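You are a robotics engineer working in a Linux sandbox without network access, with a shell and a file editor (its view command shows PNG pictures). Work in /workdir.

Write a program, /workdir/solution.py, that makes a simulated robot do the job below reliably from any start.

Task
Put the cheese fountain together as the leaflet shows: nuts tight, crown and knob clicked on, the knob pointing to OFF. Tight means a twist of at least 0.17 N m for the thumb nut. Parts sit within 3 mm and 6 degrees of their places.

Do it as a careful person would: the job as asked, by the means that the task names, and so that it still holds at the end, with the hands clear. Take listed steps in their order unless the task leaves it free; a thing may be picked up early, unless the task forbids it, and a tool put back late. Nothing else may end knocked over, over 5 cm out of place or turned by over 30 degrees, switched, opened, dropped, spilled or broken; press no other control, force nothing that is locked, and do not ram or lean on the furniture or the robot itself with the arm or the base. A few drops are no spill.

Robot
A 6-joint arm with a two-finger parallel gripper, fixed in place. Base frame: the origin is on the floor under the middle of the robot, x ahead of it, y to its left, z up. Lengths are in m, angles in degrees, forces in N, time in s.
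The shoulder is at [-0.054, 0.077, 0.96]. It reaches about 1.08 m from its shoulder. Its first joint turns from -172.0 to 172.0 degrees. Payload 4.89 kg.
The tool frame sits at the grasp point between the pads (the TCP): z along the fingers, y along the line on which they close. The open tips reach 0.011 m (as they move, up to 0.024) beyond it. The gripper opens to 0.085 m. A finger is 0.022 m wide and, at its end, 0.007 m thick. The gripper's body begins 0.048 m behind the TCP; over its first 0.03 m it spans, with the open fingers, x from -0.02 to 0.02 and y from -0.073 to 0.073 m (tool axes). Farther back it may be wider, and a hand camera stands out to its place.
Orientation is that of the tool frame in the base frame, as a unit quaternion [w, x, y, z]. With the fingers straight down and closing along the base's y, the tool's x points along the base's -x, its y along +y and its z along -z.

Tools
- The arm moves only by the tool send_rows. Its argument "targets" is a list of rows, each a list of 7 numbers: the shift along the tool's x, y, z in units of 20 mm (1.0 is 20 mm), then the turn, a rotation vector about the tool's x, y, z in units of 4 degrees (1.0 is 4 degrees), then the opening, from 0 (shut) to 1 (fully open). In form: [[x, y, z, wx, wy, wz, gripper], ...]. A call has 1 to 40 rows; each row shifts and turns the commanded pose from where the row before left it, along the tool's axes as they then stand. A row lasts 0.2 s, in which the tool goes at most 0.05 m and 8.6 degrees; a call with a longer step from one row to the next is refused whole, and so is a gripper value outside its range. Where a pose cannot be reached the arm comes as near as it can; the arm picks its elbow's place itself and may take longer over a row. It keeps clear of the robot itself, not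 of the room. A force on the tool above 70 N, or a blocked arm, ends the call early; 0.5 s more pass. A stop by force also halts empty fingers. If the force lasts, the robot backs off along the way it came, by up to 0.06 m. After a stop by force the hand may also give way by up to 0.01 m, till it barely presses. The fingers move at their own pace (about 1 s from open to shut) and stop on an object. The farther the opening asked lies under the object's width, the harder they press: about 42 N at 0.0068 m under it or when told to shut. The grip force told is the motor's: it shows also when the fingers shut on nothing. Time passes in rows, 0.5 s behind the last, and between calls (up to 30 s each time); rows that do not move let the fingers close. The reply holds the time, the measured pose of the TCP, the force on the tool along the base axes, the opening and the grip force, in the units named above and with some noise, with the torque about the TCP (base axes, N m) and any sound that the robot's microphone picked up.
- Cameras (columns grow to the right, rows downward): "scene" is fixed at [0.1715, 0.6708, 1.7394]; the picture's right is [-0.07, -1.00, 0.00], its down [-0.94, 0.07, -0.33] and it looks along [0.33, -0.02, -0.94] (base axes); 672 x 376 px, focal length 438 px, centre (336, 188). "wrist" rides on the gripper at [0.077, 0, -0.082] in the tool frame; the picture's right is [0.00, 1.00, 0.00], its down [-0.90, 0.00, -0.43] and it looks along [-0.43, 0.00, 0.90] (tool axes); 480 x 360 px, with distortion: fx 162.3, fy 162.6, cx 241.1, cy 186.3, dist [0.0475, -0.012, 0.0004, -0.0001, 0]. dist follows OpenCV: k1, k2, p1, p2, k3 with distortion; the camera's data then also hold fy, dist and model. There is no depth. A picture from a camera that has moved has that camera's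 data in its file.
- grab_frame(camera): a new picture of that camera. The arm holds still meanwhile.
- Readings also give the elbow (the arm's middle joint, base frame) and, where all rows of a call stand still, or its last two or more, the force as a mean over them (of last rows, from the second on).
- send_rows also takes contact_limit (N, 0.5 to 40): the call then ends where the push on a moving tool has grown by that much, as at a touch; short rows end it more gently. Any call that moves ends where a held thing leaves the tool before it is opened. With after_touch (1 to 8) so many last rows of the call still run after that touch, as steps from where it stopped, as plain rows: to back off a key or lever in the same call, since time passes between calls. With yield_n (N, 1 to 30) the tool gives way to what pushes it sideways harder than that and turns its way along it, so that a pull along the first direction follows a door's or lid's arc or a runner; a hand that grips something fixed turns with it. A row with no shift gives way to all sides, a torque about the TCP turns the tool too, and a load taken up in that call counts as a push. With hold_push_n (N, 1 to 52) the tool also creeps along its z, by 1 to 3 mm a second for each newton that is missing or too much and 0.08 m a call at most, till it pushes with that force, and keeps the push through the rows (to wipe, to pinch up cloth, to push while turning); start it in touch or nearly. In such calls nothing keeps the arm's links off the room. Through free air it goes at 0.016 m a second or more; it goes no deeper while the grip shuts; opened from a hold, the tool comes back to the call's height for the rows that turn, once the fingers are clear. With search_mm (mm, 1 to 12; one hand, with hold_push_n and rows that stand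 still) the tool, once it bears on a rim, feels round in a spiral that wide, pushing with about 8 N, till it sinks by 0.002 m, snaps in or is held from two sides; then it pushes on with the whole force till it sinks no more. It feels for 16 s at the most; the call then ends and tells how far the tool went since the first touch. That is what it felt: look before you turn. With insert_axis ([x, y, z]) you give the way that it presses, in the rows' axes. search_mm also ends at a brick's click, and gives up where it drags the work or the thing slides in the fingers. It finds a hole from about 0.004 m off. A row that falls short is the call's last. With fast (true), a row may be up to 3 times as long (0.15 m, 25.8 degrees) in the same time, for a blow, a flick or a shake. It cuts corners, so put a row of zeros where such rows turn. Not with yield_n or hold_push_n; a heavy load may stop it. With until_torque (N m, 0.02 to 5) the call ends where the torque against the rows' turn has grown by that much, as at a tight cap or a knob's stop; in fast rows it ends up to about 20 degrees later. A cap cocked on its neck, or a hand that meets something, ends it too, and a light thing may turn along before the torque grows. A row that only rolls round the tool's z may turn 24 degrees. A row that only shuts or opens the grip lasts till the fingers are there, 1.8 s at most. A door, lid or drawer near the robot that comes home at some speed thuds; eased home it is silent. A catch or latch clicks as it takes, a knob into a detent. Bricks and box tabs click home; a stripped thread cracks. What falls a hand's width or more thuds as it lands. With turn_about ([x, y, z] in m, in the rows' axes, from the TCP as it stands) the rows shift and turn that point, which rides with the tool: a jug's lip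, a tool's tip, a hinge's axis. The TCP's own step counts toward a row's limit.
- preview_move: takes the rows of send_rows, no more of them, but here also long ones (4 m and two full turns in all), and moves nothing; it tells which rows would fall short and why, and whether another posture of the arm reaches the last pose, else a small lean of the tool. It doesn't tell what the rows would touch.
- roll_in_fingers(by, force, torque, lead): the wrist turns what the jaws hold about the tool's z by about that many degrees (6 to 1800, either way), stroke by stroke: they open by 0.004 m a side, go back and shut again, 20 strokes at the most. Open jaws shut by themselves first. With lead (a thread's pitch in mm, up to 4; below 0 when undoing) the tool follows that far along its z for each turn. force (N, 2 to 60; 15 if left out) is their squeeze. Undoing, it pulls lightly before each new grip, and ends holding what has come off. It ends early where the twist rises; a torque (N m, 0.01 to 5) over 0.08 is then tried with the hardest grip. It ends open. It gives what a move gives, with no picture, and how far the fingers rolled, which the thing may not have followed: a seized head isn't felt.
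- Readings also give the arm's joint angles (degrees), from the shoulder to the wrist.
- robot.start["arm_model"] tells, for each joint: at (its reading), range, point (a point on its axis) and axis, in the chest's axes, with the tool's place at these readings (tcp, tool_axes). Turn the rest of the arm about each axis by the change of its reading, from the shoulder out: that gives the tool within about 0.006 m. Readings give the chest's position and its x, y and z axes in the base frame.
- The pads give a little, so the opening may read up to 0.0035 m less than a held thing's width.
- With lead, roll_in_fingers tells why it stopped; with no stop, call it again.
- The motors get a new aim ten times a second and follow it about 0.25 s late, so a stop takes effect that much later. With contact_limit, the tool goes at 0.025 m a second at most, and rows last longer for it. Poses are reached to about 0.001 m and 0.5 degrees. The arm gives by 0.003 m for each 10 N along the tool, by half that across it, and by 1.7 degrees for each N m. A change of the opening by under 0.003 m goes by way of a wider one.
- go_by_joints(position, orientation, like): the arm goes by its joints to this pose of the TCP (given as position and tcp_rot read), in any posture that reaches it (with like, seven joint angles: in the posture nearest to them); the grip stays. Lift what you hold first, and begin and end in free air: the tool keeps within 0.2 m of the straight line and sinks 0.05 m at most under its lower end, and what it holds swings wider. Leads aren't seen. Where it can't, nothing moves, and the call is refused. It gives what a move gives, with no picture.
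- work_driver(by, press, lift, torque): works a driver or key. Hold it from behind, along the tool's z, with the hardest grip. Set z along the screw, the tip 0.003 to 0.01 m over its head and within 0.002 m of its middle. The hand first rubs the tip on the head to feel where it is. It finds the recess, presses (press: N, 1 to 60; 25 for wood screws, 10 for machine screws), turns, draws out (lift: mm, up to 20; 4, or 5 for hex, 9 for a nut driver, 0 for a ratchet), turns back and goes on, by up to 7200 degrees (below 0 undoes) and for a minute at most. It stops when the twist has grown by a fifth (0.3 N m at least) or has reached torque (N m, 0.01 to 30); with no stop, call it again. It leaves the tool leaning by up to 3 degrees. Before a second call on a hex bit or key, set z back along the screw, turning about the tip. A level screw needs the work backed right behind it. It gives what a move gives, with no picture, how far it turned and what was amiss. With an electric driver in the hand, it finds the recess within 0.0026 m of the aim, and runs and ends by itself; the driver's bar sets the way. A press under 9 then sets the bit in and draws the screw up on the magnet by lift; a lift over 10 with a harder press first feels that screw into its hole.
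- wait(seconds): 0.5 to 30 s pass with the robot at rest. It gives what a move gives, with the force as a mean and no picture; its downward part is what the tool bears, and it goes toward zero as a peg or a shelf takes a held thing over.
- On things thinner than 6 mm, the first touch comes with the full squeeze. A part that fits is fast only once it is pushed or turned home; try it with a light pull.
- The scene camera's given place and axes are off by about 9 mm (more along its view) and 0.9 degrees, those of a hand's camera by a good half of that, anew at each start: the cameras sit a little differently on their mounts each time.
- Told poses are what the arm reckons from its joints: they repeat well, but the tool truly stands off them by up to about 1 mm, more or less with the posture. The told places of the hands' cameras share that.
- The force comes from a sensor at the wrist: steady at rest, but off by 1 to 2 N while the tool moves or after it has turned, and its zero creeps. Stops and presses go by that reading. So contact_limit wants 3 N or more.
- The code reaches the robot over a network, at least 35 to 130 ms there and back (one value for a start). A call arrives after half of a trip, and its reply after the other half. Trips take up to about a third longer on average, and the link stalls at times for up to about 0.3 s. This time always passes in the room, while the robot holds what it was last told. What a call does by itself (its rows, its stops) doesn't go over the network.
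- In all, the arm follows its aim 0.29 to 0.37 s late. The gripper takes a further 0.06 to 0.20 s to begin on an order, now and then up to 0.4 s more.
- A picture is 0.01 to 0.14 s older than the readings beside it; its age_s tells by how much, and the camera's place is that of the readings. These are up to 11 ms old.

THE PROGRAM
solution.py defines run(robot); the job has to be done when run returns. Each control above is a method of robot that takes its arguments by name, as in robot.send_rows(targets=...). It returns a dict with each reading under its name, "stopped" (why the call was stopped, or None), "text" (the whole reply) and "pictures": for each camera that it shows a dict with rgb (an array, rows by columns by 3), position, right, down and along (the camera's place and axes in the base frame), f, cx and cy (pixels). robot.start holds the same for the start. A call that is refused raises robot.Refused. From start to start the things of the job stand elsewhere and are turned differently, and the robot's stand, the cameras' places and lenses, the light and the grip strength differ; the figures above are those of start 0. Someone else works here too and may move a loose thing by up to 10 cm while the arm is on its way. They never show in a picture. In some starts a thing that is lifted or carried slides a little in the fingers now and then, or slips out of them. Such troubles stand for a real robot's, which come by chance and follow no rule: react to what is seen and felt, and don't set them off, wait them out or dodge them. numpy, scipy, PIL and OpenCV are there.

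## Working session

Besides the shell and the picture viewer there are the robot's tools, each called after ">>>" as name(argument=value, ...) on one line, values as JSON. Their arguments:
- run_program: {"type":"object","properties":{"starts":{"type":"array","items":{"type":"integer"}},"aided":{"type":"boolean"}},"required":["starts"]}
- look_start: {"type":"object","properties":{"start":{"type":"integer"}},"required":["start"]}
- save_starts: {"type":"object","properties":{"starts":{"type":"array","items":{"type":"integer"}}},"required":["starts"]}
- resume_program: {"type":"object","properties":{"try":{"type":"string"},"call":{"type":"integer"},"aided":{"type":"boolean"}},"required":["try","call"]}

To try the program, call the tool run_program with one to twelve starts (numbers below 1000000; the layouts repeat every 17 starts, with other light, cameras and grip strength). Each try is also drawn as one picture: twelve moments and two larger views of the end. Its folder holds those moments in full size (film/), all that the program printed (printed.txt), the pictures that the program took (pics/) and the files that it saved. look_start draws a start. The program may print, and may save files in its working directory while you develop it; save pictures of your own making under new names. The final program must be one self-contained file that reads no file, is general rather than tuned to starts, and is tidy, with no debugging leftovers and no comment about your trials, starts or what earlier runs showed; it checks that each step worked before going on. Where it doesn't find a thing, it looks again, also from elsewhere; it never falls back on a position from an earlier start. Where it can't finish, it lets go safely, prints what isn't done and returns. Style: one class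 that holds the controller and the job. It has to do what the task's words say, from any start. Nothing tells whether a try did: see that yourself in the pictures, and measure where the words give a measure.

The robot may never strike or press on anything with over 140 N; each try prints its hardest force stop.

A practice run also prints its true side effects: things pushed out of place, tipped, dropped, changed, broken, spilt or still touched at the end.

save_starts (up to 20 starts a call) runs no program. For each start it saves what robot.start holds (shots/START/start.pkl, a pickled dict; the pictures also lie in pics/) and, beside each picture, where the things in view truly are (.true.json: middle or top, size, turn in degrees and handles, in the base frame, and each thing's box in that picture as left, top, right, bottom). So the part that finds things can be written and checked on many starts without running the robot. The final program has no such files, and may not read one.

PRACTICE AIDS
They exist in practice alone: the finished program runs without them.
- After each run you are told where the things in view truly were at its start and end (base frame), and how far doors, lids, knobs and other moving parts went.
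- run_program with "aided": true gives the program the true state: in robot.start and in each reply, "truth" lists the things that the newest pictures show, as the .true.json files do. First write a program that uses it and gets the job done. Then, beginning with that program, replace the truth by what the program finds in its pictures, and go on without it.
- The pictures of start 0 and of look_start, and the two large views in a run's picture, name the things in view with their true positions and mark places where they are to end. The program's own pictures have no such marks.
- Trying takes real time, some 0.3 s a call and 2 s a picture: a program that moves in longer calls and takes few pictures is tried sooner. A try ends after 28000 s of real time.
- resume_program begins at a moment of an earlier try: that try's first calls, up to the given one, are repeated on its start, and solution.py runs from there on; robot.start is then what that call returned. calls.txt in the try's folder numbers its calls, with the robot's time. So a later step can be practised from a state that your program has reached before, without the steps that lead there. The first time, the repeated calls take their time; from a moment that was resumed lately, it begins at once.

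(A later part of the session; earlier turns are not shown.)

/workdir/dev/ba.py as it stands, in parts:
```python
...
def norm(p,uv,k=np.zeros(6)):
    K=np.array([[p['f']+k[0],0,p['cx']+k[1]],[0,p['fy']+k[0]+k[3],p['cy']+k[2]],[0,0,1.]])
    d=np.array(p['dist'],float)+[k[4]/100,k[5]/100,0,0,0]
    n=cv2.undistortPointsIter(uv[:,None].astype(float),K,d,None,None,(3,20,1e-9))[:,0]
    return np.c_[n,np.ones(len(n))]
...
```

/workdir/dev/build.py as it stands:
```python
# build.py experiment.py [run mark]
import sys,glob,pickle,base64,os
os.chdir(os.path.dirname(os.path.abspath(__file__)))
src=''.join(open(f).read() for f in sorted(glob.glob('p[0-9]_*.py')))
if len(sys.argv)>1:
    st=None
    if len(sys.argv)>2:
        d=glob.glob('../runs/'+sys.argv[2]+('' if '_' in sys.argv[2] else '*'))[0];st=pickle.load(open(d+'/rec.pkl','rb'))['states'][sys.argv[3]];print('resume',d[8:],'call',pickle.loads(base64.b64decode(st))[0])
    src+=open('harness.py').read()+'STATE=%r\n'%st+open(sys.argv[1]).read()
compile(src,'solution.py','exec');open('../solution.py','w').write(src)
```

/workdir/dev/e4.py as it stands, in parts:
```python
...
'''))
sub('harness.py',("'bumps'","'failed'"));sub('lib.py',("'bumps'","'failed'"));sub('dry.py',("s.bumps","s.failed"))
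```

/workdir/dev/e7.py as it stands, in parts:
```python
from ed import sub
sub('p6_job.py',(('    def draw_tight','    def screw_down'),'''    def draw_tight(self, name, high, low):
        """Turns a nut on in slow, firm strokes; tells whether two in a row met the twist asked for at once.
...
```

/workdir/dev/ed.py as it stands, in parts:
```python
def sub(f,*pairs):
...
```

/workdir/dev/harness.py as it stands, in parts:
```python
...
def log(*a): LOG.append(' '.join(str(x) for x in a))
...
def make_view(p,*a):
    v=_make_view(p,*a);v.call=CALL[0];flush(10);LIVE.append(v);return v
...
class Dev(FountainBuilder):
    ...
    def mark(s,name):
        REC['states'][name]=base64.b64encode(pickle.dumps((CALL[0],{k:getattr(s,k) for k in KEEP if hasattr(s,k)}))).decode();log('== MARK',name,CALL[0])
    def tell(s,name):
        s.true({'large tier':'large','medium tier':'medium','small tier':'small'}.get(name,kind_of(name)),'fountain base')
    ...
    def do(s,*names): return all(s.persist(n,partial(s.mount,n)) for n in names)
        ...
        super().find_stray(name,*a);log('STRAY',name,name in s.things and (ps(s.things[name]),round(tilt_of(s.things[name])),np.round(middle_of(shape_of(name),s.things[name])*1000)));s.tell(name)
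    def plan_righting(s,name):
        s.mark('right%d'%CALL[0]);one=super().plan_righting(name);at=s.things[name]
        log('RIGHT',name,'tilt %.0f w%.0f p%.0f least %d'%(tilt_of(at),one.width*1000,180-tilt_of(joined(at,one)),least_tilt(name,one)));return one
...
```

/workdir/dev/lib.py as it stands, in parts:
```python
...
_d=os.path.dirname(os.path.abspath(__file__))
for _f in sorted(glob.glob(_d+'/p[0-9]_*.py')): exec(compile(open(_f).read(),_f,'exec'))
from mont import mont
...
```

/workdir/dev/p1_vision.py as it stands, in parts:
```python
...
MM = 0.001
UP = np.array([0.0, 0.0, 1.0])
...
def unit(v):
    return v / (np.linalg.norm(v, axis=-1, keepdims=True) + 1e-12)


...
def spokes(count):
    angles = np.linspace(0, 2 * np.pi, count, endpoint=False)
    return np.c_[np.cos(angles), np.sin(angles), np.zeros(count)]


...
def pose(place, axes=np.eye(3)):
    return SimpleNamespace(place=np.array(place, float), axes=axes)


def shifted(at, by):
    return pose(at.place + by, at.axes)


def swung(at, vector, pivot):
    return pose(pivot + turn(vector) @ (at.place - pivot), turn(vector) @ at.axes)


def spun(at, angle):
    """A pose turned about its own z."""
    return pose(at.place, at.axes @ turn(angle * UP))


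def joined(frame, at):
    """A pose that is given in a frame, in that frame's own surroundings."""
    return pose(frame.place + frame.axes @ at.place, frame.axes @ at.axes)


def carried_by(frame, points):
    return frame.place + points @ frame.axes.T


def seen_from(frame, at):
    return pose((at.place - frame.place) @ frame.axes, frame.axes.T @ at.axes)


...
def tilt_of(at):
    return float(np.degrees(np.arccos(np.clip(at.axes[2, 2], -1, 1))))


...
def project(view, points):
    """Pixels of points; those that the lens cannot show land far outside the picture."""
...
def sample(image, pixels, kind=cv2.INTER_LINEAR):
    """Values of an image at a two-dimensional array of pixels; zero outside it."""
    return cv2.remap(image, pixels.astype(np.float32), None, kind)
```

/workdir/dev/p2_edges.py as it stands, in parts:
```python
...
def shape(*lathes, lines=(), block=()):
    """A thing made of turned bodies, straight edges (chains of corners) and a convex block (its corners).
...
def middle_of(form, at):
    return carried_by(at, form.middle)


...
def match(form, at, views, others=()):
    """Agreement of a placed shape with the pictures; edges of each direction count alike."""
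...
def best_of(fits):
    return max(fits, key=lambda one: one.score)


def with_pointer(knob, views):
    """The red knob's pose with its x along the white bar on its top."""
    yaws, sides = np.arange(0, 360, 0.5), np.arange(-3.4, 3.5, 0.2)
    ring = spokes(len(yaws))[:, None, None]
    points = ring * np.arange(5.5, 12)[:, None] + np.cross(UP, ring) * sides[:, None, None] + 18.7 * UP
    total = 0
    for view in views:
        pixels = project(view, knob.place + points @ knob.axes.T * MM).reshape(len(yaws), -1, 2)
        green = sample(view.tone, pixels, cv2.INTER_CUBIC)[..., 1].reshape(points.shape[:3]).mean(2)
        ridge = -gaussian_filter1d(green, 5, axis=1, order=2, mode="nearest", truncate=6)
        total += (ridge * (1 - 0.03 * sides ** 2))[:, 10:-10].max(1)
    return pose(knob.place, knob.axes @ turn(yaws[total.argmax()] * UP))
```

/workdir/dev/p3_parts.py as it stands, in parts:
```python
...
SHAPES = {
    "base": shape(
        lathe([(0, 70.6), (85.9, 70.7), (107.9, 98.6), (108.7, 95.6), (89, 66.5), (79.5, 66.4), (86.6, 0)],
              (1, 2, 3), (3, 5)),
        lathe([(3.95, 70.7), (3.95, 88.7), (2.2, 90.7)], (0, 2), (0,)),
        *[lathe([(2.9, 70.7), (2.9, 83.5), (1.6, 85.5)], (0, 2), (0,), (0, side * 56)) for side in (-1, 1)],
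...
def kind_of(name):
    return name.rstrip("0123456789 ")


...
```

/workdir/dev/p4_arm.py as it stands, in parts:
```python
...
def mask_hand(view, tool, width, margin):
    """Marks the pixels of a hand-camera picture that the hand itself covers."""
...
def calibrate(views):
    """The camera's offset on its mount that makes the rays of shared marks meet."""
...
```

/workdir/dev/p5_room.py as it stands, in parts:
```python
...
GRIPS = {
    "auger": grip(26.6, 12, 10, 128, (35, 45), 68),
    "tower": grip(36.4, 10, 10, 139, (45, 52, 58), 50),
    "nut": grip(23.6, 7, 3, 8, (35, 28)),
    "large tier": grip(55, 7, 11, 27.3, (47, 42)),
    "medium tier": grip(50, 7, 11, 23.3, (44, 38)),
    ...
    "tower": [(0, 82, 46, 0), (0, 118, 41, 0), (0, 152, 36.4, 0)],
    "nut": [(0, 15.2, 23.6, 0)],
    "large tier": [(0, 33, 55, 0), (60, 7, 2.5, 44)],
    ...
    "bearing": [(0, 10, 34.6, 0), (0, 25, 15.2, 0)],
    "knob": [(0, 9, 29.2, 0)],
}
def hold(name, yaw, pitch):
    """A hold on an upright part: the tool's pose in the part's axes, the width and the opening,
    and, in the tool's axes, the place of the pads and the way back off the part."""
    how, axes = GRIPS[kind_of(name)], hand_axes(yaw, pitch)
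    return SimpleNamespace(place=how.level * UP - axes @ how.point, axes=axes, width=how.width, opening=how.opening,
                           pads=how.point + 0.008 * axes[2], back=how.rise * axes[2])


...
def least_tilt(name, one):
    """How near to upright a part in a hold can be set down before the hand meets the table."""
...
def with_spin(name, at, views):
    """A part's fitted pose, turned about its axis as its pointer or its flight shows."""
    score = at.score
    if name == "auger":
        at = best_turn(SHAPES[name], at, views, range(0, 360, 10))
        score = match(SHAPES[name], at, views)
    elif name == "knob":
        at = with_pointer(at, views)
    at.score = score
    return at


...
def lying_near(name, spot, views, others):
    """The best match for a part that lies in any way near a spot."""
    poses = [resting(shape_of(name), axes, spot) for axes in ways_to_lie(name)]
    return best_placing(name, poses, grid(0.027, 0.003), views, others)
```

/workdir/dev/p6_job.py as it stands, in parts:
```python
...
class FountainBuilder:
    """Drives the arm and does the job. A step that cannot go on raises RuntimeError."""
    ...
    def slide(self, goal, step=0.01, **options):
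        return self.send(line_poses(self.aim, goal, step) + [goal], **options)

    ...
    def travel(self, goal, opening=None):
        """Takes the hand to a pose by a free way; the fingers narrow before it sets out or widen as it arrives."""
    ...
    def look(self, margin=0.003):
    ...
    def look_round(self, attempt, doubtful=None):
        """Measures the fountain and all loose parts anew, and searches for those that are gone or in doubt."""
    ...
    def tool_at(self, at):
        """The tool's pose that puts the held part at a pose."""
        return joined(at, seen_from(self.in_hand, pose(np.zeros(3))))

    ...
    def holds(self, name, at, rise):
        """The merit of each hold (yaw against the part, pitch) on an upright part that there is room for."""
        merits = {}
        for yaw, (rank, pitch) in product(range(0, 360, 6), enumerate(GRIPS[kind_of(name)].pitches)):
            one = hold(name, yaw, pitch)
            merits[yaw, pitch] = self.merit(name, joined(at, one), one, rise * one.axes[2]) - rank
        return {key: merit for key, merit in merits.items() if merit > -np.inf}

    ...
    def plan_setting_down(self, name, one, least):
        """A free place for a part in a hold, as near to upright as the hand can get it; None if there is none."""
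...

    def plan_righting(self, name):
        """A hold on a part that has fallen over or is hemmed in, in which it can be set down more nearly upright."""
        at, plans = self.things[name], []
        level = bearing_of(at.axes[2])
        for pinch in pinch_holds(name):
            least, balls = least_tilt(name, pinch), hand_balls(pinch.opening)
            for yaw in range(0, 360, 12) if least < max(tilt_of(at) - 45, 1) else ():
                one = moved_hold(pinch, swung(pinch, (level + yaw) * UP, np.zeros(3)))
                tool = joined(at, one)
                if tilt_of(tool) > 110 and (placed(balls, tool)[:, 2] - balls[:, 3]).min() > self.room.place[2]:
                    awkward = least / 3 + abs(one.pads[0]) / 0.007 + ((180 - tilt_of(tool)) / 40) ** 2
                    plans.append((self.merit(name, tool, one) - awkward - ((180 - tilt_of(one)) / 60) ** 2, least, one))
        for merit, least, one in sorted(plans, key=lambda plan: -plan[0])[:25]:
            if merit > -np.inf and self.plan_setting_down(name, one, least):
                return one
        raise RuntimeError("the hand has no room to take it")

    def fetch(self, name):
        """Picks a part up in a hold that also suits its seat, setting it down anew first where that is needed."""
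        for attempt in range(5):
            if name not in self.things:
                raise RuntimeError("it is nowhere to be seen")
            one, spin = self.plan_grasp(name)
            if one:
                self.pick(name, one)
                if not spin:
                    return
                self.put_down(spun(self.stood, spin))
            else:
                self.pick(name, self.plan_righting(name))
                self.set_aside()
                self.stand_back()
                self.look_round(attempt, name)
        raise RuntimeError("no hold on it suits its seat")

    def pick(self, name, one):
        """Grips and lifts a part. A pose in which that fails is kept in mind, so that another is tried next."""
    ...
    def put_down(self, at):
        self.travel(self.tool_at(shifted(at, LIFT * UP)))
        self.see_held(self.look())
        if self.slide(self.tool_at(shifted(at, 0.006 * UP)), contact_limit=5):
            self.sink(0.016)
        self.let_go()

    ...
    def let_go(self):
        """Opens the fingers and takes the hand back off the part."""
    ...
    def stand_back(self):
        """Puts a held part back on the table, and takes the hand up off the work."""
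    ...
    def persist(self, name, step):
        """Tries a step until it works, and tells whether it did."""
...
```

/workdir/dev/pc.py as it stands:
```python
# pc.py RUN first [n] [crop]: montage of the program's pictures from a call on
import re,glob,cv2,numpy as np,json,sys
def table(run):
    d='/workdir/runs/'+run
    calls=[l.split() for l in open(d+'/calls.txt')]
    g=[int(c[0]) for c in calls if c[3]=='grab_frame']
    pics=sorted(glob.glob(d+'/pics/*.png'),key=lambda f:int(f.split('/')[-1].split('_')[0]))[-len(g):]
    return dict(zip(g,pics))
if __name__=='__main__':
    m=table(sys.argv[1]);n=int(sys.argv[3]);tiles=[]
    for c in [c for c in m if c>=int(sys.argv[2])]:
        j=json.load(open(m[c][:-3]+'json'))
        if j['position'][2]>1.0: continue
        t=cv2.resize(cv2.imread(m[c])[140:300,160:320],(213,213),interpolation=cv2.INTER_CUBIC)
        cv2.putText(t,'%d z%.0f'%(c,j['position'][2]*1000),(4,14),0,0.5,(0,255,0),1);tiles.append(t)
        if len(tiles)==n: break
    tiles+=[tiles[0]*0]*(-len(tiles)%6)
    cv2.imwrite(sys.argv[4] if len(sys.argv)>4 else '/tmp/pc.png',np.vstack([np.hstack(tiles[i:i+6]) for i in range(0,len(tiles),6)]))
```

View /tmp/k1.png

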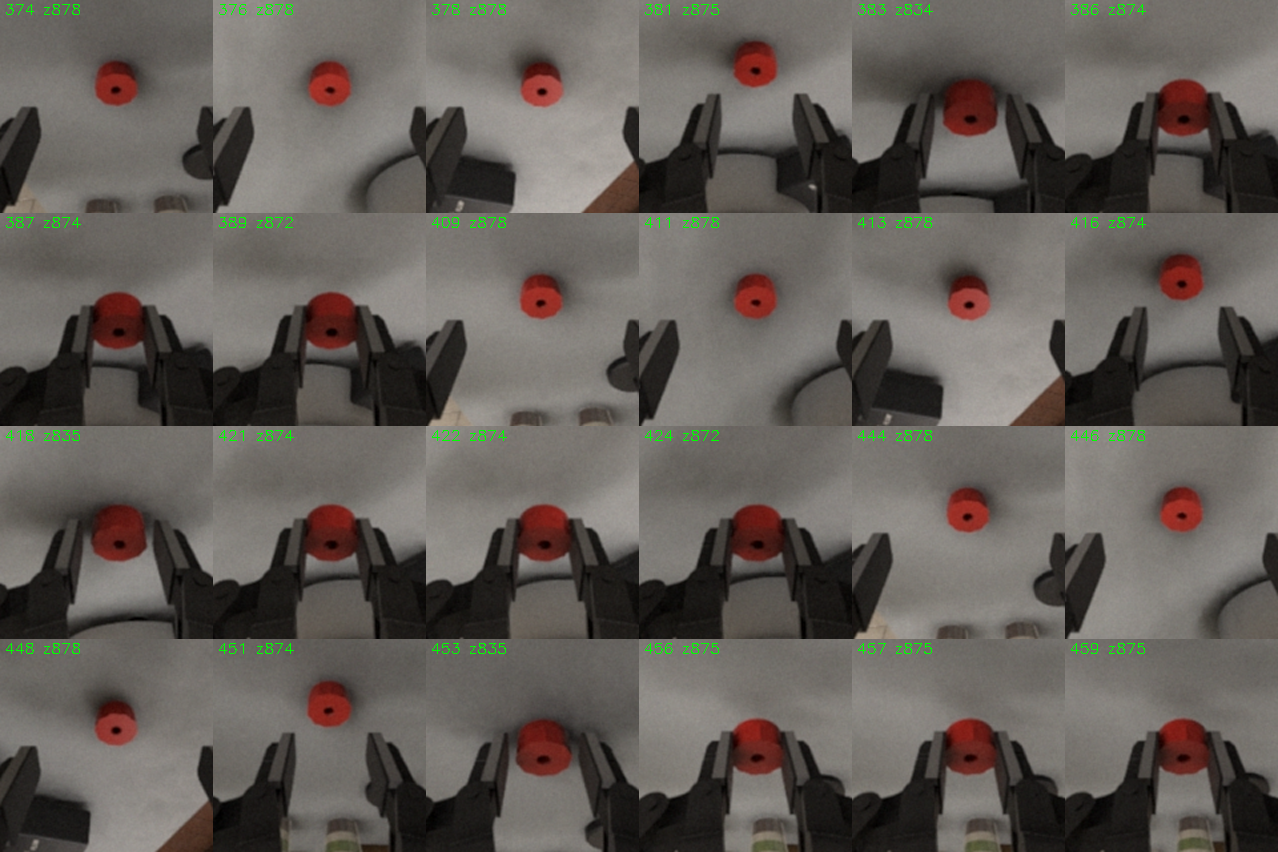

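View /tmp/k2.png

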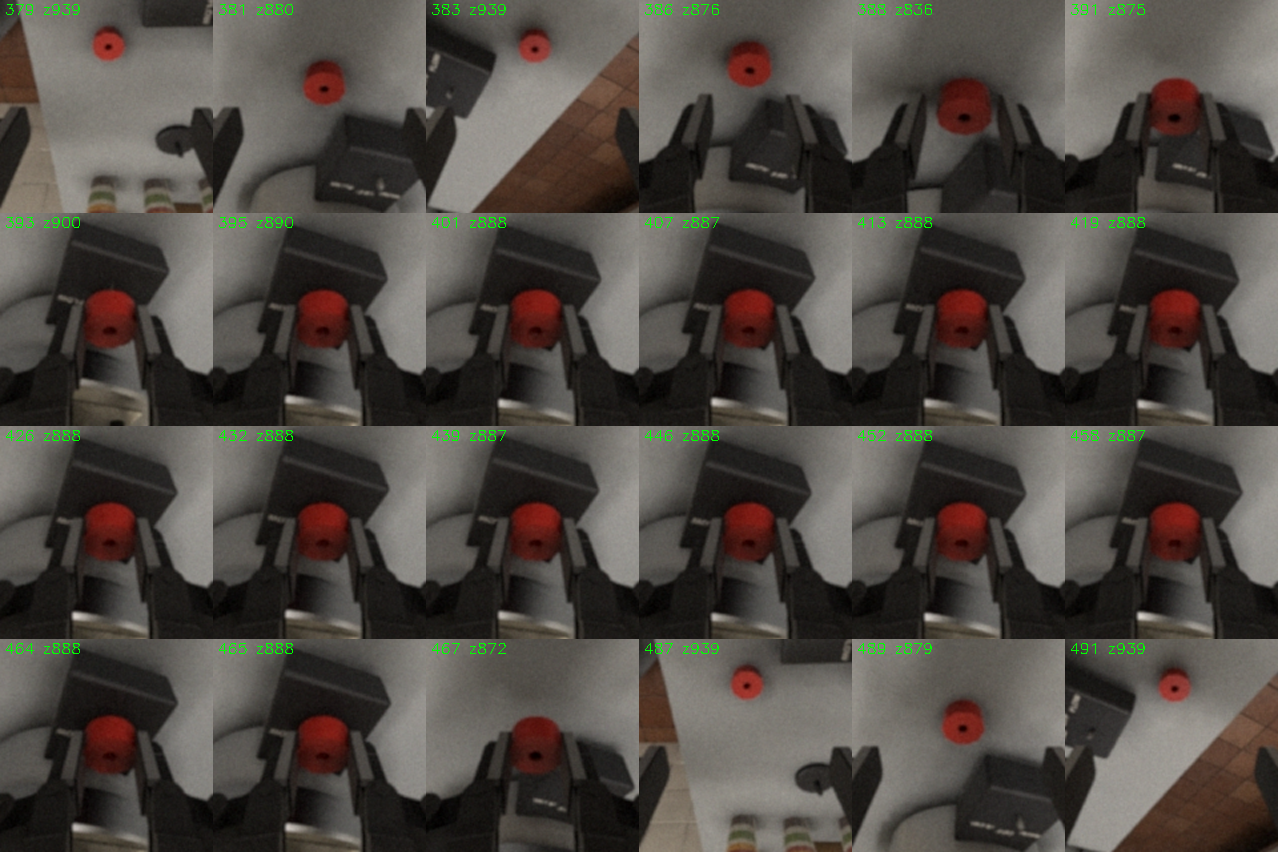

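```bash
cd /workdir; python3 - <<'E'
import glob,re,collections
res=collections.defaultdict(collections.Counter)
key={'nut':'thumb nut','large':'large','medium':'medium','small':'small','crown':'crown','bearing':'bearing','knob':'knob','tower':'tower','auger':'auger ['}
for f in sorted(glob.glob('runs/0[23]*/log.txt')):
    L=open(f).read().split('\n')
    for i,l in enumerate(L):
        m=re.match(r"STRAY (\w+).* s[\d.]+', (\d+), array\(\[(.*)\]",l)
        if m:
            c=[float(x) for x in m[3].split(',')];t=None
            for k in L[i+1:i+5]:
                n=re.match(r"\s+TRUE .*?\[(.*?)\] yaw \S+ tilt (\S+)",k)
                if n and key[m[1]] in k and sum(abs(float(a)*1000-b) for a,b in zip(n[1].split(','),c))<30: t=float(n[2])
            res[m[1]][(round(int(m[2])/20)*20,None if t is None else round(t/20)*20)]+=1
            if m[1]=='knob' and int(m[2])>20: print(f,l[:100],t)
for k,v in res.items(): print(k,dict(v))
E
grep -n "def with_pointer" -B2 -A14 dev/p*.py | head -5; python3 dev/pc.py 034_start70012 455 12 /tmp/k3.png
```

```text
bearing {(0, 0): 8, (60, 60): 1}
tower {(0, 0): 19, (100, 100): 2}
nut {(80, 80): 2, (0, 0): 20, (20, None): 4, (40, None): 4, (180, 180): 2, (0, 180): 1, (100, 80): 2, (20, 20): 1, (60, 60): 1}
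crown {(0, 0): 7, (0, None): 3, (20, 20): 1}
small {(180, 180): 3, (0, 0): 11, (120, None): 3, (20, 20): 2}
knob {(0, 0): 3}
auger {(80, 80): 5, (0, 0): 10, (80, None): 1, (100, 100): 1}
large {(0, 0): 16}
medium {(140, None): 20, (120, None): 2, (0, 0): 7}
dev/p2_edges.py-258-
dev/p2_edges.py-259-
dev/p2_edges.py:260:def with_pointer(knob, views):
dev/p2_edges.py-261-    """The red knob's pose with its x along the white bar on its top."""
dev/p2_edges.py-262-    yaws, sides = np.arange(0, 360, 0.5), np.arange(-3.4, 3.5, 0.2)
```

View /tmp/k3.png

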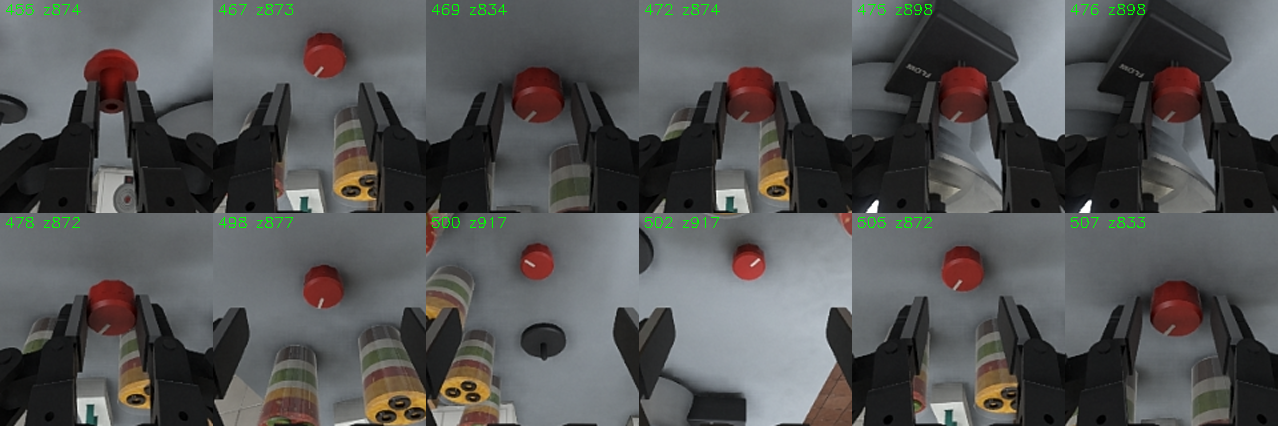

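```bash
cd /workdir/dev; cat ed.py; python3 - <<'E'
from ed import sub
s=open('p2_edges.py').read()
i=s.index('def with_pointer');j=s.index('total.argmax()] * UP))',i)+len('total.argmax()] * UP))')
new='''def with_pointer(knob, views):
    """The red knob's pose with its x along the white bar on its top.

    Its score is how clearly that face shows the bar, less how clearly it shows the dark hole of the underside.
    """
    yaws, sides = np.arange(0, 360, 0.5), np.arange(-3.4, 3.5, 0.2)
    ring = spokes(len(yaws))[:, None, None]
    points = ring * np.arange(5.5, 12)[:, None] + np.cross(UP, ring) * sides[:, None, None] + 18.7 * UP
    circles = np.array([1, 6])[:, None, None] * spokes(12) + 17.9 * UP
    bar, hole = np.zeros(len(yaws)), 0
    for view in views:
        middle = project(view, carried_by(knob, circles * MM))
        if unit(seen_from(knob, view).place)[2] > 0.35 and sample(view.clear, middle)[0].any():
            pixels = project(view, carried_by(knob, points * MM)).reshape(len(yaws), -1, 2)
            green = sample(view.tone, pixels, cv2.INTER_CUBIC)[..., 1].reshape(points.shape[:3]).mean(2)
            ridge = -50 * gaussian_filter1d(green, 5, axis=1, order=2, mode="nearest", truncate=6)
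            bar += (ridge * (1 - 0.03 * sides ** 2))[:, 10:-10].max(1)
            inner, outer = np.median(sample(view.tone, middle)[..., 0], 1)
            hole += outer - inner
    knob = spun(knob, yaws[bar.argmax()])
    knob.score = bar.max() - np.median(bar) - hole
    return knob'''
open('p2_edges.py','w').write(s[:i]+new+s[j:])
E
grep -n "with_pointer" p*.py; grep -n "nut.*STRAY\|STRAY nut" ../runs/0[23]*/log.txt -A3 | grep -B3 "tilt 180" | grep "STRAY" | cut -c1-140
cat > m40.py <<'E'
import sys,json,cv2,numpy as np,glob
exec(''.join(open(f).read() for f in sorted(glob.glob('p[0-9]_*.py'))))
from pc import table
def load(f,c=np.zeros(6),w=.085,m=.003):
    j=json.load(open(f[:-3]+'json'));j['rgb']=cv2.imread(f)[...,::-1];v=make_view(j,c)
    ct=Rotation.from_matrix(np.array([[0,1,0],[-.9,0,-.43],[-.43,0,.9]]).T).as_matrix();T=v.told_axes@ct.T
    v.tool=pose(v.told_place-T@[.077,0,-.082],T);mask_hand(v,v.tool,w,m);return v
def cal(m):
    return calibrate([load(m[c],m=.009) for c in [c for c in m if 'wrist' in m[c]][1:10]])
if __name__=='__main__':
  for run,near in(('035_start55028',(374,376,378)),('035_start44010',(379,381,383)),('034_start70012',(498,500,502))):
    m=table(run);c=cal(m);ks=list(m);i=ks.index(near[0])
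    vs=[load(m[k],c) for k in near];far=[load(m[k],c) for k in ks[i-7:i]]
    spot=np.mean([v.tool.place for v in vs],0);spot[2]=.74
    at=lying_near('knob',spot,vs,[]);print(run,at.place.round(4),round(tilt_of(at)),round(at.score,2))
    if tilt_of(at)>90: at=swung(at,180*at.axes[:,0],middle_of(SHAPES['knob'],at))
    for n,g in(('near',vs),('far',far)): print(n,round(with_pointer(at,g).score,2),[round(float(with_pointer(at,[v]).score),2) for v in g])
E
python3 m40.py
```

```text
def sub(f,*pairs):
    s=open(f).read()
    for a,b in pairs:
        if isinstance(a,tuple):
            i=s.index(a[0]);j=s.index(a[1],i) if a[1] else len(s);s=s[:i]+b+s[j:]
        else:
            assert s.count(a)==1,(f,a,s.count(a));s=s.replace(a,b)
    open(f,'w').write(s)
p2_edges.py:260:def with_pointer(knob, views):
p5_room.py:193:        at = with_pointer(at, views)
../runs/022_start16/log.txt:526:STRAY nut 1 ('[364.5 428.9 762.5] t[ 0.4 -0.2] y-0.0 s0.49', 180, array([365., 429., 751.]))
../runs/022_start16/log.txt:565:STRAY nut 1 ('[364.7 429.  762.5] t[-0.2 -0.1] y0.0 s0.48', 180, array([365., 429., 751.]))
../runs/022_start16/log.txt:604:STRAY nut 1 ('[364.6 428.7 732.9] t[-0.  0.] y-0.0 s0.48', 0, array([365., 429., 744.]))
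035_start55028 [0.387  0.4589 0.7419] 0 0.62
near -2.04 [-0.63, -0.51, -0.87]
far -1.59 [-0.21, -0.32, 0.0, -0.53, -0.05, 0.0, -0.45]
035_start44010 [0.3095 0.5393 0.7424] 0 0.63
near -1.65 [-0.52, -0.54, -0.56]
far -1.68 [-0.22, -0.31, 0.0, -0.4, -0.15, 0.0, -0.56]
034_start70012 [0.5876 0.4809 0.7399] 0 0.63
near 1.44 [0.54, 0.45, 0.45]
far 0.66 [0.16, 0.24, 0.0, 0.19, 0.07, 0.0, 0.0]
```

```bash
cd /workdir/dev; python3 - <<'E'
from ed import sub
sub('p5_room.py',('''        at = with_pointer(at, views)
''','''        flipped = swung(at, 180 * at.axes[:, 0], middle_of(SHAPES[name], at))
        at = best_of(with_pointer(end, views) for end in (at, flipped))
'''),('''"""A part's fitted pose, turned about its axis as its pointer or its flight shows."""''','''"""A part's fitted pose, turned as its flight or its pointer shows; the knob's outline is alike either way up."""'''))
E
cat > x14.py <<'E'
def tip(s,name,angle,pitch):
    global RELEASE_HEIGHT
    at=s.things[name];k=kind_of(name);G=GRIPS[k];old=G.pitches;G.pitches=(pitch,pitch-10,pitch-20)
    try: h=s.holds(name,at,0.04)
    finally: G.pitches=old
    if not h: raise RuntimeError('no hold')
    one=hold(name,*max(h,key=h.get));s.pick(name,one);at=None
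    for RELEASE_HEIGHT in (0.004,0.015,0.03,0.05,0.07):
        at=s.plan_setting_down(name,one,angle)
        if at: break
    h=RELEASE_HEIGHT;RELEASE_HEIGHT=0.004
    if not at: raise RuntimeError('no plan')
    s.travel(s.tool_at(shifted(at,0.05*UP)));s.slide(s.tool_at(at),contact_limit=5);s.hold.back=-0.04*UP;s.let_go();s.stand_back();log('TIPPED',name,angle,h);del s.things[name];s.mark('tipped %s %d'%(name,angle))
def right(s,name):
    def step(attempt):
        s.stand_back();s.look_round(attempt,name);s.fetch(name);s.put_down(s.stood);s.look()
    r=s.persist(name,step);log('RIGHTED',name,r);s.tell(name);s.stand_back()
def experiment(s):
    s.persist('base',s.survey);p=s.things['tower'].place[:2]
    for name,angle,pitch in PLANS[min(PLANS,key=lambda k:np.linalg.norm(p-k))]:
        try: tip(s,name,angle,pitch)
        except (RuntimeError,KeyError) as e: log('TIPFAIL',name,e);s.stand_back();continue
        right(s,name)
ATTEMPTS=3
PLANS={(.698,.658):[('knob',140,50),('crown',75,30),('nut 1',150,55)],
(.747,.656):[('crown',140,50),('knob',88,30),('bearing',115,45)],
(.752,.69):[('bearing',115,45),('knob',140,50),('medium tier',125,50)],
(.766,.714):[('nut 2',150,55),('crown',140,50),('knob',88,30)],
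(.529,.64):[('knob',140,50),('bearing',115,45),('large tier',130,50)],
(.639,.561):[('crown',75,30),('knob',140,50),('small tier',115,45)]}
E
python3 build.py x14.py
```

```text
(no output)
```

>>> run_program(starts=[1003,18,3147,316,320,322], aided=true)

```text
start 1003: the program ran to its end; ended at 227 s after 92 calls; force stops 0; side effects: none; picture: runs/036_start1003/film.png
truly, at the start (base frame, m): fountain base middle [0.465, 0.741, 0.789], turned -45.0 degrees; auger middle [0.667, 0.576, 0.839], turned -48.0 degrees; fountain tower middle [0.698, 0.658, 0.824], turned -42.0 degrees; large fountain tier middle [0.387, 0.94, 0.758], turned -45.0 degrees; medium fountain tier middle [0.265, 0.866, 0.756], turned -44.0 degrees; small fountain tier middle [0.279, 0.708, 0.755], turned -46.0 degrees; auger bearing middle [0.584, 0.477, 0.757], turned 8.0 degrees; thumb nut middle [0.494, 0.497, 0.751], turned 20.0 degrees; thumb nut middle [0.494, 0.563, 0.751], turned 146.0 degrees; fountain crown middle [0.583, 0.628, 0.753], turned -60.0 degrees; heat knob middle [0.383, 0.575, 0.749], turned -103.0 degrees
truly, at the end (base frame, m): fountain base middle [0.465, 0.741, 0.789], turned -45.0 degrees; auger middle [0.667, 0.576, 0.839], turned -48.0 degrees; fountain tower middle [0.698, 0.658, 0.824], turned -42.0 degrees; large fountain tier middle [0.387, 0.94, 0.758], turned -45.0 degrees; medium fountain tier middle [0.265, 0.866, 0.756], turned -44.0 degrees; small fountain tier middle [0.279, 0.708, 0.755], turned -46.0 degrees; auger bearing middle [0.584, 0.477, 0.757], turned 8.0 degrees; thumb nut middle [0.494, 0.497, 0.751], turned 20.0 degrees; thumb nut middle [0.493, 0.563, 0.751], turned 146.0 degrees; fountain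 crown middle [0.373, 0.792, 0.753], turned 46.0 degrees; heat knob middle [0.383, 0.575, 0.749], turned -103.0 degrees; auger rest middle [0.667, 0.576, 0.754], turned -48.0 degrees; hot dip cup middle [0.6, 0.38, 0.774], turned 5.0 degrees; mild dip cup middle [0.665, 0.438, 0.774], turned 105.0 degrees; mild dip cup middle [0.723, 0.507, 0.774], turned 55.0 degrees; hot dip cup middle [0.79, 0.568, 0.774], turned -45.0 degrees

start 18: the program ran to its end; ended at 506 s after 201 calls; force stops 0; side effects: none; picture: runs/036_start18/film.png
truly, at the start (base frame, m): fountain base middle [0.465, 0.67, 0.789], turned -45.0 degrees; auger middle [0.676, 0.517, 0.839], turned -76.0 degrees; fountain tower middle [0.747, 0.656, 0.824], turned 21.0 degrees; large fountain tier middle [0.361, 0.852, 0.758], turned -133.0 degrees; medium fountain tier middle [0.199, 0.75, 0.756], turned -63.0 degrees; small fountain tier middle [0.275, 0.631, 0.755], turned -50.0 degrees; auger bearing middle [0.607, 0.434, 0.757], turned 99.0 degrees; thumb nut middle [0.513, 0.396, 0.751], turned -112.0 degrees; thumb nut middle [0.383, 0.481, 0.751], turned -3.0 degrees; fountain crown middle [0.545, 0.508, 0.753], turned -41.0 degrees; heat knob middle [0.339, 0.561, 0.749], turned -136.0 degrees
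truly, at the end (base frame, m): fountain base middle [0.465, 0.67, 0.789], turned -45.0 degrees; auger middle [0.676, 0.517, 0.839], turned -76.0 degrees; fountain tower middle [0.747, 0.656, 0.824], turned 21.0 degrees; large fountain tier middle [0.361, 0.852, 0.758], turned -133.0 degrees; medium fountain tier middle [0.199, 0.75, 0.756], turned -63.0 degrees; small fountain tier middle [0.275, 0.631, 0.755], turned -50.0 degrees; auger bearing middle [0.431, 0.556, 0.757], turned -4.0 degrees; thumb nut middle [0.513, 0.396, 0.751], turned -112.0 degrees; thumb nut middle [0.383, 0.481, 0.751], turned -3.0 degrees; fountain crown middle [0.544, 0.508, 0.753], turned -41.0 degrees; heat knob middle [0.453, 0.472, 0.749], turned -47.0 degrees; auger rest middle [0.676, 0.517, 0.754], turned -76.0 degrees; hot dip cup middle [0.6, 0.31, 0.774], turned 5.0 degrees; mild dip cup middle [0.723, 0.436, 0.774], turned 55.0 degrees; hot dip cup middle [0.79, 0.497, 0.774], turned -45.0 degrees; tasting spoon middle [0.704, 0.237, 0.793], turned -45.0 degrees

start 3147: the program ran to its end; ended at 550 s after 204 calls; force stops 0; side effects: none; picture: runs/036_start3147/film.png
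truly, at the start (base frame, m): fountain base middle [0.471, 0.757, 0.789], turned -43.0 degrees; auger middle [0.636, 0.573, 0.839], turned -40.0 degrees; fountain tower middle [0.752, 0.69, 0.824], turned -145.0 degrees; large fountain tier middle [0.365, 0.956, 0.758], turned -39.0 degrees; medium fountain tier middle [0.212, 0.817, 0.756], turned -51.0 degrees; small fountain tier middle [0.28, 0.711, 0.755], turned -45.0 degrees; auger bearing middle [0.561, 0.538, 0.757], turned 129.0 degrees; thumb nut middle [0.613, 0.483, 0.751], turned 42.0 degrees; thumb nut middle [0.506, 0.505, 0.751], turned 162.0 degrees; fountain crown middle [0.589, 0.634, 0.753], turned 134.0 degrees; heat knob middle [0.443, 0.493, 0.749], turned -14.0 degrees
truly, at the end (base frame, m): fountain base middle [0.471, 0.757, 0.789], turned -43.0 degrees; auger middle [0.636, 0.573, 0.839], turned -40.0 degrees; fountain tower middle [0.752, 0.69, 0.824], turned -145.0 degrees; large fountain tier middle [0.365, 0.956, 0.758], turned -39.0 degrees; medium fountain tier middle [0.494, 0.566, 0.756], turned -84.0 degrees; small fountain tier middle [0.28, 0.711, 0.755], turned -45.0 degrees; auger bearing middle [0.547, 0.452, 0.757], turned 49.0 degrees; thumb nut middle [0.613, 0.483, 0.751], turned 42.0 degrees; thumb nut middle [0.504, 0.498, 0.751], turned 170.0 degrees; fountain crown middle [0.589, 0.634, 0.753], turned 134.0 degrees; heat knob middle [0.443, 0.493, 0.749], turned -14.0 degrees; auger rest middle [0.636, 0.573, 0.754], turned -40.0 degrees; hot dip cup middle [0.6, 0.382, 0.774], turned 5.0 degrees; mild dip cup middle [0.665, 0.438, 0.774], turned 105.0 degrees; mild dip cup middle [0.723, 0.507, 0.774], turned 55.0 degrees; hot dip cup middle [0.79, 0.568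, 0.774], turned -45.0 degrees

start 316: the program ran to its end; ended at 362 s after 136 calls; force stops 0; side effects: none; picture: runs/036_start316/film.png
truly, at the start (base frame, m): fountain base middle [0.488, 0.746, 0.789], turned -48.0 degrees; auger middle [0.671, 0.615, 0.839], turned -48.0 degrees; fountain tower middle [0.766, 0.714, 0.824], turned -148.0 degrees; large fountain tier middle [0.338, 0.903, 0.758], turned -44.0 degrees; medium fountain tier middle [0.185, 0.812, 0.756], turned -165.0 degrees; small fountain tier middle [0.26, 0.697, 0.755], turned -46.0 degrees; auger bearing middle [0.347, 0.601, 0.757], turned 82.0 degrees; thumb nut middle [0.619, 0.667, 0.751], turned -117.0 degrees; thumb nut middle [0.494, 0.495, 0.751], turned 140.0 degrees; fountain crown middle [0.562, 0.571, 0.753], turned 73.0 degrees; heat knob middle [0.533, 0.448, 0.749], turned 76.0 degrees
truly, at the end (base frame, m): fountain base middle [0.488, 0.746, 0.789], turned -48.0 degrees; auger middle [0.671, 0.615, 0.839], turned -48.0 degrees; fountain tower middle [0.766, 0.714, 0.824], turned -148.0 degrees; large fountain tier middle [0.338, 0.903, 0.758], turned -44.0 degrees; medium fountain tier middle [0.185, 0.812, 0.756], turned -165.0 degrees; small fountain tier middle [0.26, 0.697, 0.755], turned -46.0 degrees; auger bearing middle [0.347, 0.601, 0.757], turned 83.0 degrees; thumb nut middle [0.619, 0.667, 0.751], turned -117.0 degrees; thumb nut middle [0.47, 0.574, 0.751], turned 135.0 degrees; fountain crown middle [0.562, 0.571, 0.753], turned 74.0 degrees; heat knob middle [0.355, 0.668, 0.755], turned -131.0 degrees; auger rest middle [0.671, 0.615, 0.754], turned -48.0 degrees; hot dip cup middle [0.6, 0.38, 0.774], turned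 5.0 degrees; mild dip cup middle [0.665, 0.438, 0.774], turned 105.0 degrees; mild dip cup middle [0.723, 0.507, 0.774], turned 55.0 degrees; fountain leaflet middle [0.613, 1.003, 0.873], turned -42.0 degrees
truly, parts that move: mini oven timer dial turns from 0 (shut) to 270 (open) degrees: 0 at the start, 0 to 0 on the way, 0 at the end; mini oven temperature dial turns from 0 (shut) to 270 (open) degrees: 0 at the start, 0 to 0 on the way, 0 at the end
knob: the hand has no room to take it
knob: the hand has no room to take it
knob: the hand has no room to take it

start 320: the program ran to its end; ended at 339 s after 130 calls; force stops 0; side effects: none; picture: runs/036_start320/film.png
truly, at the start (base frame, m): fountain base middle [0.373, 0.7, 0.789], turned -45.0 degrees; auger middle [0.485, 0.497, 0.839], turned -10.0 degrees; fountain tower middle [0.529, 0.64, 0.824], turned 44.0 degrees; large fountain tier middle [0.245, 0.907, 0.758], turned -45.0 degrees; medium fountain tier middle [0.144, 0.804, 0.756], turned -45.0 degrees; small fountain tier middle [0.174, 0.652, 0.755], turned -36.0 degrees; auger bearing middle [0.433, 0.399, 0.757], turned -133.0 degrees; thumb nut middle [0.265, 0.564, 0.751], turned 109.0 degrees; thumb nut middle [0.079, 0.727, 0.751], turned 79.0 degrees; fountain crown middle [0.297, 0.468, 0.753], turned -64.0 degrees; heat knob middle [0.371, 0.431, 0.749], turned -168.0 degrees; hot dip cup middle [0.494, 0.345, 0.774], turned 5.0 degrees; tasting spoon middle [0.598, 0.272, 0.793], turned -45.0 degrees; tasting spoon middle [0.624, 0.245, 0.793], turned -45.0 degrees; tasting spoon middle [0.651, 0.218, 0.793], turned -45.0 degrees; tasting spoon middle [0.678, 0.192, 0.793], turned -45.0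 degrees
truly, at the end (base frame, m): fountain base middle [0.373, 0.7, 0.789], turned -45.0 degrees; auger middle [0.485, 0.497, 0.839], turned -10.0 degrees; fountain tower middle [0.529, 0.64, 0.824], turned 44.0 degrees; large fountain tier middle [0.245, 0.907, 0.758], turned -45.0 degrees; medium fountain tier middle [0.144, 0.804, 0.756], turned -45.0 degrees; small fountain tier middle [0.174, 0.652, 0.755], turned -36.0 degrees; auger bearing middle [0.436, 0.418, 0.757], turned -165.0 degrees; thumb nut middle [0.265, 0.564, 0.751], turned 109.0 degrees; fountain crown middle [0.297, 0.468, 0.753], turned -64.0 degrees; heat knob middle [0.371, 0.431, 0.749], turned -168.0 degrees; fountain leaflet middle [0.592, 0.895, 0.873], turned -53.0 degrees; mini oven timer dial middle [-0.131, 0.97, 1.03], turned to 0.0 degrees (shut 0.0, open 270.0)
truly, parts that move: mini oven timer dial turns from 0 (shut) to 270 (open) degrees: 0 at the start, 0 to 0 on the way, 0 at the end

start 322: the program ran to its end; ended at 562 s after 190 calls; force stops 0; side effects: none; picture: runs/036_start322/film.png
truly, at the start (base frame, m): fountain base middle [0.36, 0.65, 0.789], turned -46.0 degrees; auger middle [0.529, 0.426, 0.839], turned -63.0 degrees; fountain tower middle [0.639, 0.561, 0.824], turned -111.0 degrees; large fountain tier middle [0.261, 0.841, 0.758], turned -36.0 degrees; medium fountain tier middle [0.111, 0.73, 0.756], turned -44.0 degrees; small fountain tier middle [0.218, 0.545, 0.755], turned -44.0 degrees; auger bearing middle [0.523, 0.574, 0.757], turned -141.0 degrees; thumb nut middle [0.393, 0.457, 0.751], turned 167.0 degrees; thumb nut middle [0.325, 0.44, 0.751], turned -138.0 degrees; fountain crown middle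 [0.47, 0.494, 0.753], turned -62.0 degrees; heat knob middle [0.445, 0.387, 0.749], turned 117.0 degrees
truly, at the end (base frame, m): fountain base middle [0.36, 0.65, 0.789], turned -46.0 degrees; auger middle [0.529, 0.426, 0.839], turned -63.0 degrees; fountain tower middle [0.639, 0.561, 0.824], turned -111.0 degrees; large fountain tier middle [0.261, 0.841, 0.758], turned -36.0 degrees; medium fountain tier middle [0.111, 0.73, 0.756], turned -44.0 degrees; small fountain tier middle [0.388, 0.498, 0.755], turned -65.0 degrees; auger bearing middle [0.523, 0.574, 0.757], turned -141.0 degrees; thumb nut middle [0.392, 0.446, 0.751], turned 168.0 degrees; thumb nut middle [0.325, 0.44, 0.751], turned -138.0 degrees; fountain crown middle [0.484, 0.539, 0.753], turned -57.0 degrees; heat knob middle [0.445, 0.387, 0.749], turned 117.0 degrees; auger rest middle [0.529, 0.426, 0.754], turned -63.0 degrees; mild dip cup middle [0.559, 0.332, 0.774], turned 105.0 degrees; hot dip cup middle [0.494, 0.274, 0.774], turned 5.0 degrees; mild dip cup middle [0.617, 0.401, 0.774], turned 55.0 degrees; hot dip cup middle [0.684, 0.462, 0.774], turned -45.0 degrees
truly, parts that move: mini oven timer dial turns from 0 (shut) to 270 (open) degrees: 0 at the start, 0 to 0 on the way, 0 at the end
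small tier: it is not where it was
```

```bash
cd /workdir/dev; python3 build.py; ./T 036
```

```text
-- 036_start1003
TIPFAIL knob no hold
TIPPED crown 75 0.004|STRAY crown s0.50,0,[374.,792.,755.]|T[0.374,0.791,0.753] tilt 0|SLID crown 68 [2.3 0. -1.1] [0.1 6.9 -0.]|T[0.373,0.792,0.792] tilt 7|SLID crown 70 [2.9 -0.1 -1.5] [0.2 8.3 -0.1]|T[0.372,0.792,0.793] tilt 8|T[0.373,0.792,0.753] tilt 0|RIGHTED crown True|TIPFAIL nut 1 no plan
-- 036_start18
STRAY bearing s0.60,0,[607.,434.,757.]|T[0.607,0.434,0.757] tilt 0|TIPFAIL crown no plan
TIPPED knob 88 0.07|STRAY knob s0.62,180,[491.,472.,751.]|T[0.491,0.472,0.749] tilt 180|RIGHT knob tilt 180 w29 p48 least 70|STRAY knob s0.63,0,[452.,472.,749.]|T[0.451,0.472,0.749] tilt 0|T[0.453,0.472,0.749] tilt 0|RIGHTED knob True
TIPPED bearing 115 0.05|STRAY bearing s0.55,0,[431.,555.,757.]|T[0.431,0.555,0.757] tilt 0|T[0.431,0.556,0.757] tilt 0|RIGHTED bearing True
-- 036_start3147
TIPPED bearing 115 0.05|STRAY bearing s0.53,63,[581.,341.,760.]|T[0.58,0.341,0.759] tilt 63|RIGHT bearing tilt 63 w15 p9 least 0|STRAY bearing s0.63,0,[547.,452.,757.]|T[0.547,0.452,0.757] tilt 0|RIGHTED bearing True|TIPFAIL knob no hold
TIPPED medium tier 125 0.07|STRAY medium tier s0.57,180,[512.,570.,757.]|T[0.512,0.57,0.756] tilt 180|RIGHT medium tier tilt 180 w2 p56 least 40|SLID medium tier 159 [1.2 -0.1 -0.8] [1.2 -1.9 1.1]|T[0.511,0.569,0.796] tilt 177|STRAY medium tier s0.60,0,[494.,565.,757.]|T[0.493,0.565,0.756] tilt 0|T[0.494,0.566,0.756] tilt 0|RIGHTED medium tier True
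-- 036_start316
TIPFAIL nut 2 it is not where it was|TIPFAIL crown no plan
TIPPED knob 88 0.05|STRAY nut 2 s0.62,0,[470.,573.,751.]|T[0.619,0.667,0.751] tilt 0|T[0.47,0.574,0.751] tilt 0|STRAY knob s0.47,83,[354.,668.,756.]|T[0.355,0.668,0.755] tilt 84|ERROR knob the hand has no room to take it|STRAY knob s0.47,82,[354.,668.,755.]|STRAY knob s0.48,82,[354.,668.,755.]|RIGHTED knob False
-- 036_start320
TIPFAIL knob no hold
TIPPED bearing 115 0.05|STRAY bearing s0.43,112,[438.,429.,753.]|T[0.438,0.429,0.753] tilt 111|RIGHT bearing tilt 112 w35 p46 least 5|STRAY bearing s0.57,0,[436.,418.,756.]|T[0.436,0.418,0.757] tilt 0|RIGHTED bearing True|TIPFAIL large tier no plan
-- 036_start322
TIPFAIL crown it is not where it was|TIPFAIL knob no hold
TIPPED small tier 115 0.05|STRAY small tier s0.52,178,[130.,589.,755.]|T[0.131,0.589,0.755] tilt 180|STRAY crown s0.57,0,[480.,541.,753.]|T[0.48,0.541,0.753] tilt 0|RIGHT small tier tilt 178 w2 p59 least 40|ERROR small tier it is not where it was|STRAY small tier s0.51,178,[130.,589.,755.]|RIGHT small tier tilt 178 w2 p50 least 45|SLID small tier 107 [1.3 0.9 0.7] [-0. -1.6 1.3]|T[0.129,0.588,0.793] tilt 177|STRAY small tier s0.55,177,[371.,540.,755.]|T[0.371,0.54,0.755] tilt 180|RIGHT small tier tilt 177 w2 p57 least 40|SLID small tier 145 [1.8 0.3 -0.3] [0.6 -1.6 0.9]|T[0.371,0.534,0.793] tilt 178|STRAY small tier s0.56,0,[388.,498.,756.]|T[0.388,0.498,0.755] tilt 0|RIGHTED small tier True
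```

```bash
cd /workdir/dev; grep -n '"knob": \[(0, 9' p*.py; python3 - <<'E'
from ed import sub
import glob
f=[f for f in glob.glob('p[0-9]_*.py') if '"knob": [(0, 9, 29.2, 0)]' in open(f).read()][0]
sub(f,('"knob": [(0, 9, 29.2, 0)]','"knob": [(0, 9, 29.2, 0), (0, 9, 18.3, 90)]'),('"nut": [(0, 15.2, 23.6, 0)]','"nut": [(0, 15.2, 23.6, 0), (0, 11, 22.1, 90)]'))
sub('p6_job.py',
('''    def plan_righting(self, name):
        """A hold on a part that has fallen over or is hemmed in, in which it can be set down more nearly upright."""''',
'''    def plan_righting(self, name, gain):
        """A hold, if any, in which a fallen or hemmed-in part can be set down nearer to upright by some angle."""'''),
('max(tilt_of(at) - 45, 1)','max(tilt_of(at) - gain, 1)'),
('''                return one
        raise RuntimeError("the hand has no room to take it")
''','''                return one
        return None
'''),
('''                self.pick(name, self.plan_righting(name))
''','''                one = self.plan_righting(name, 45) or self.plan_righting(name, -15)
                if not one:
                    raise RuntimeError("the hand has no room to take it")
                self.pick(name, one)
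'''))
sub('harness.py',('def plan_righting(s,name):','def plan_righting(s,name,gain):'),('one=super().plan_righting(name);at=s.things[name]','one=super().plan_righting(name,gain);at=s.things[name]\n        if not one: log("RIGHT none",name,gain);return'))
E
cat > m41.py <<'E'
import sys,glob,pickle,base64,time
exec(''.join(open(f).read() for f in sorted(glob.glob('p[0-9]_*.py'))))
st=pickle.load(open('../runs/%s/rec.pkl'%sys.argv[1],'rb'))['states'];name=sys.argv[2]
k=sys.argv[3] if len(sys.argv)>3 else [k for k in st if k.startswith('right')][0];print(k)
s=FountainBuilder.__new__(FountainBuilder);s.__dict__.update(pickle.loads(base64.b64decode(st[k]))[1])
for g in (45,-15):
    t=time.time();one=s.plan_righting(name,g);at=s.things[name]
    print(g,one and 'tilt %.0f w%.0f p%.0f least %d'%(tilt_of(at),one.width*1000,180-tilt_of(joined(at,one)),least_tilt(name,one)),round(time.time()-t,1))
E
python3 m41.py 036_start316 knob
cat > x15.py <<'E'
def right(s,name):
    def step(attempt):
        s.stand_back();s.look_round(attempt,name);s.fetch(name);s.put_down(s.stood);s.look()
    r=s.persist(name,step);log('RIGHTED',name,r);s.tell(name);s.stand_back()
def experiment(s):
    s.do('knob');s.persist('hand',s.leave)
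ATTEMPTS=3
E
```

```text
p5_room.py:70:    "knob": [(0, 9, 29.2, 0)],
right84
45 None 1.1
-15 tilt 83 w18 p7 least 45 4.0
```

```bash
cd /workdir/dev; python3 build.py x15.py 036_start316 right84
```

```text
resume 036_start316 call 84
```

>>> resume_program(try="036_start316", call=84, aided=true)

```text
start 316: the program ran to its end; ended at 365 s after 59 calls; force stops 0; side effects: none; picture: runs/037_start316/film.png
truly, at the start (base frame, m): fountain base middle [0.488, 0.746, 0.789], turned -48.0 degrees; auger middle [0.671, 0.615, 0.839], turned -48.0 degrees; fountain tower middle [0.766, 0.714, 0.824], turned -148.0 degrees; large fountain tier middle [0.338, 0.903, 0.758], turned -44.0 degrees; medium fountain tier middle [0.185, 0.812, 0.756], turned -165.0 degrees; small fountain tier middle [0.26, 0.697, 0.755], turned -46.0 degrees; auger bearing middle [0.347, 0.601, 0.757], turned 82.0 degrees; thumb nut middle [0.619, 0.667, 0.751], turned -117.0 degrees; thumb nut middle [0.494, 0.495, 0.751], turned 140.0 degrees; fountain crown middle [0.562, 0.571, 0.753], turned 73.0 degrees; heat knob middle [0.533, 0.448, 0.749], turned 76.0 degrees
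truly, at the end (base frame, m): fountain base middle [0.488, 0.745, 0.789], turned -48.0 degrees; auger middle [0.671, 0.615, 0.839], turned -48.0 degrees; fountain tower middle [0.766, 0.714, 0.824], turned -148.0 degrees; large fountain tier middle [0.338, 0.903, 0.758], turned -44.0 degrees; medium fountain tier middle [0.185, 0.812, 0.756], turned -165.0 degrees; small fountain tier middle [0.26, 0.697, 0.755], turned -46.0 degrees; auger bearing middle [0.347, 0.601, 0.757], turned 83.0 degrees; thumb nut middle [0.619, 0.667, 0.751], turned -117.0 degrees; thumb nut middle [0.47, 0.574, 0.751], turned 135.0 degrees; fountain crown middle [0.562, 0.571, 0.753], turned 74.0 degrees; heat knob middle [0.407, 0.674, 0.789], turned -49.0 degrees; auger rest middle [0.671, 0.615, 0.754], turned -48.0 degrees
truly, parts that move: mini oven timer dial turns from 0 (shut) to 270 (open) degrees: 0 at the start, 0 to 0 on the way, 0 at the end; mini oven temperature dial turns from 0 (shut) to 270 (open) degrees: 0 at the start, 0 to 0 on the way, 0 at the end
```

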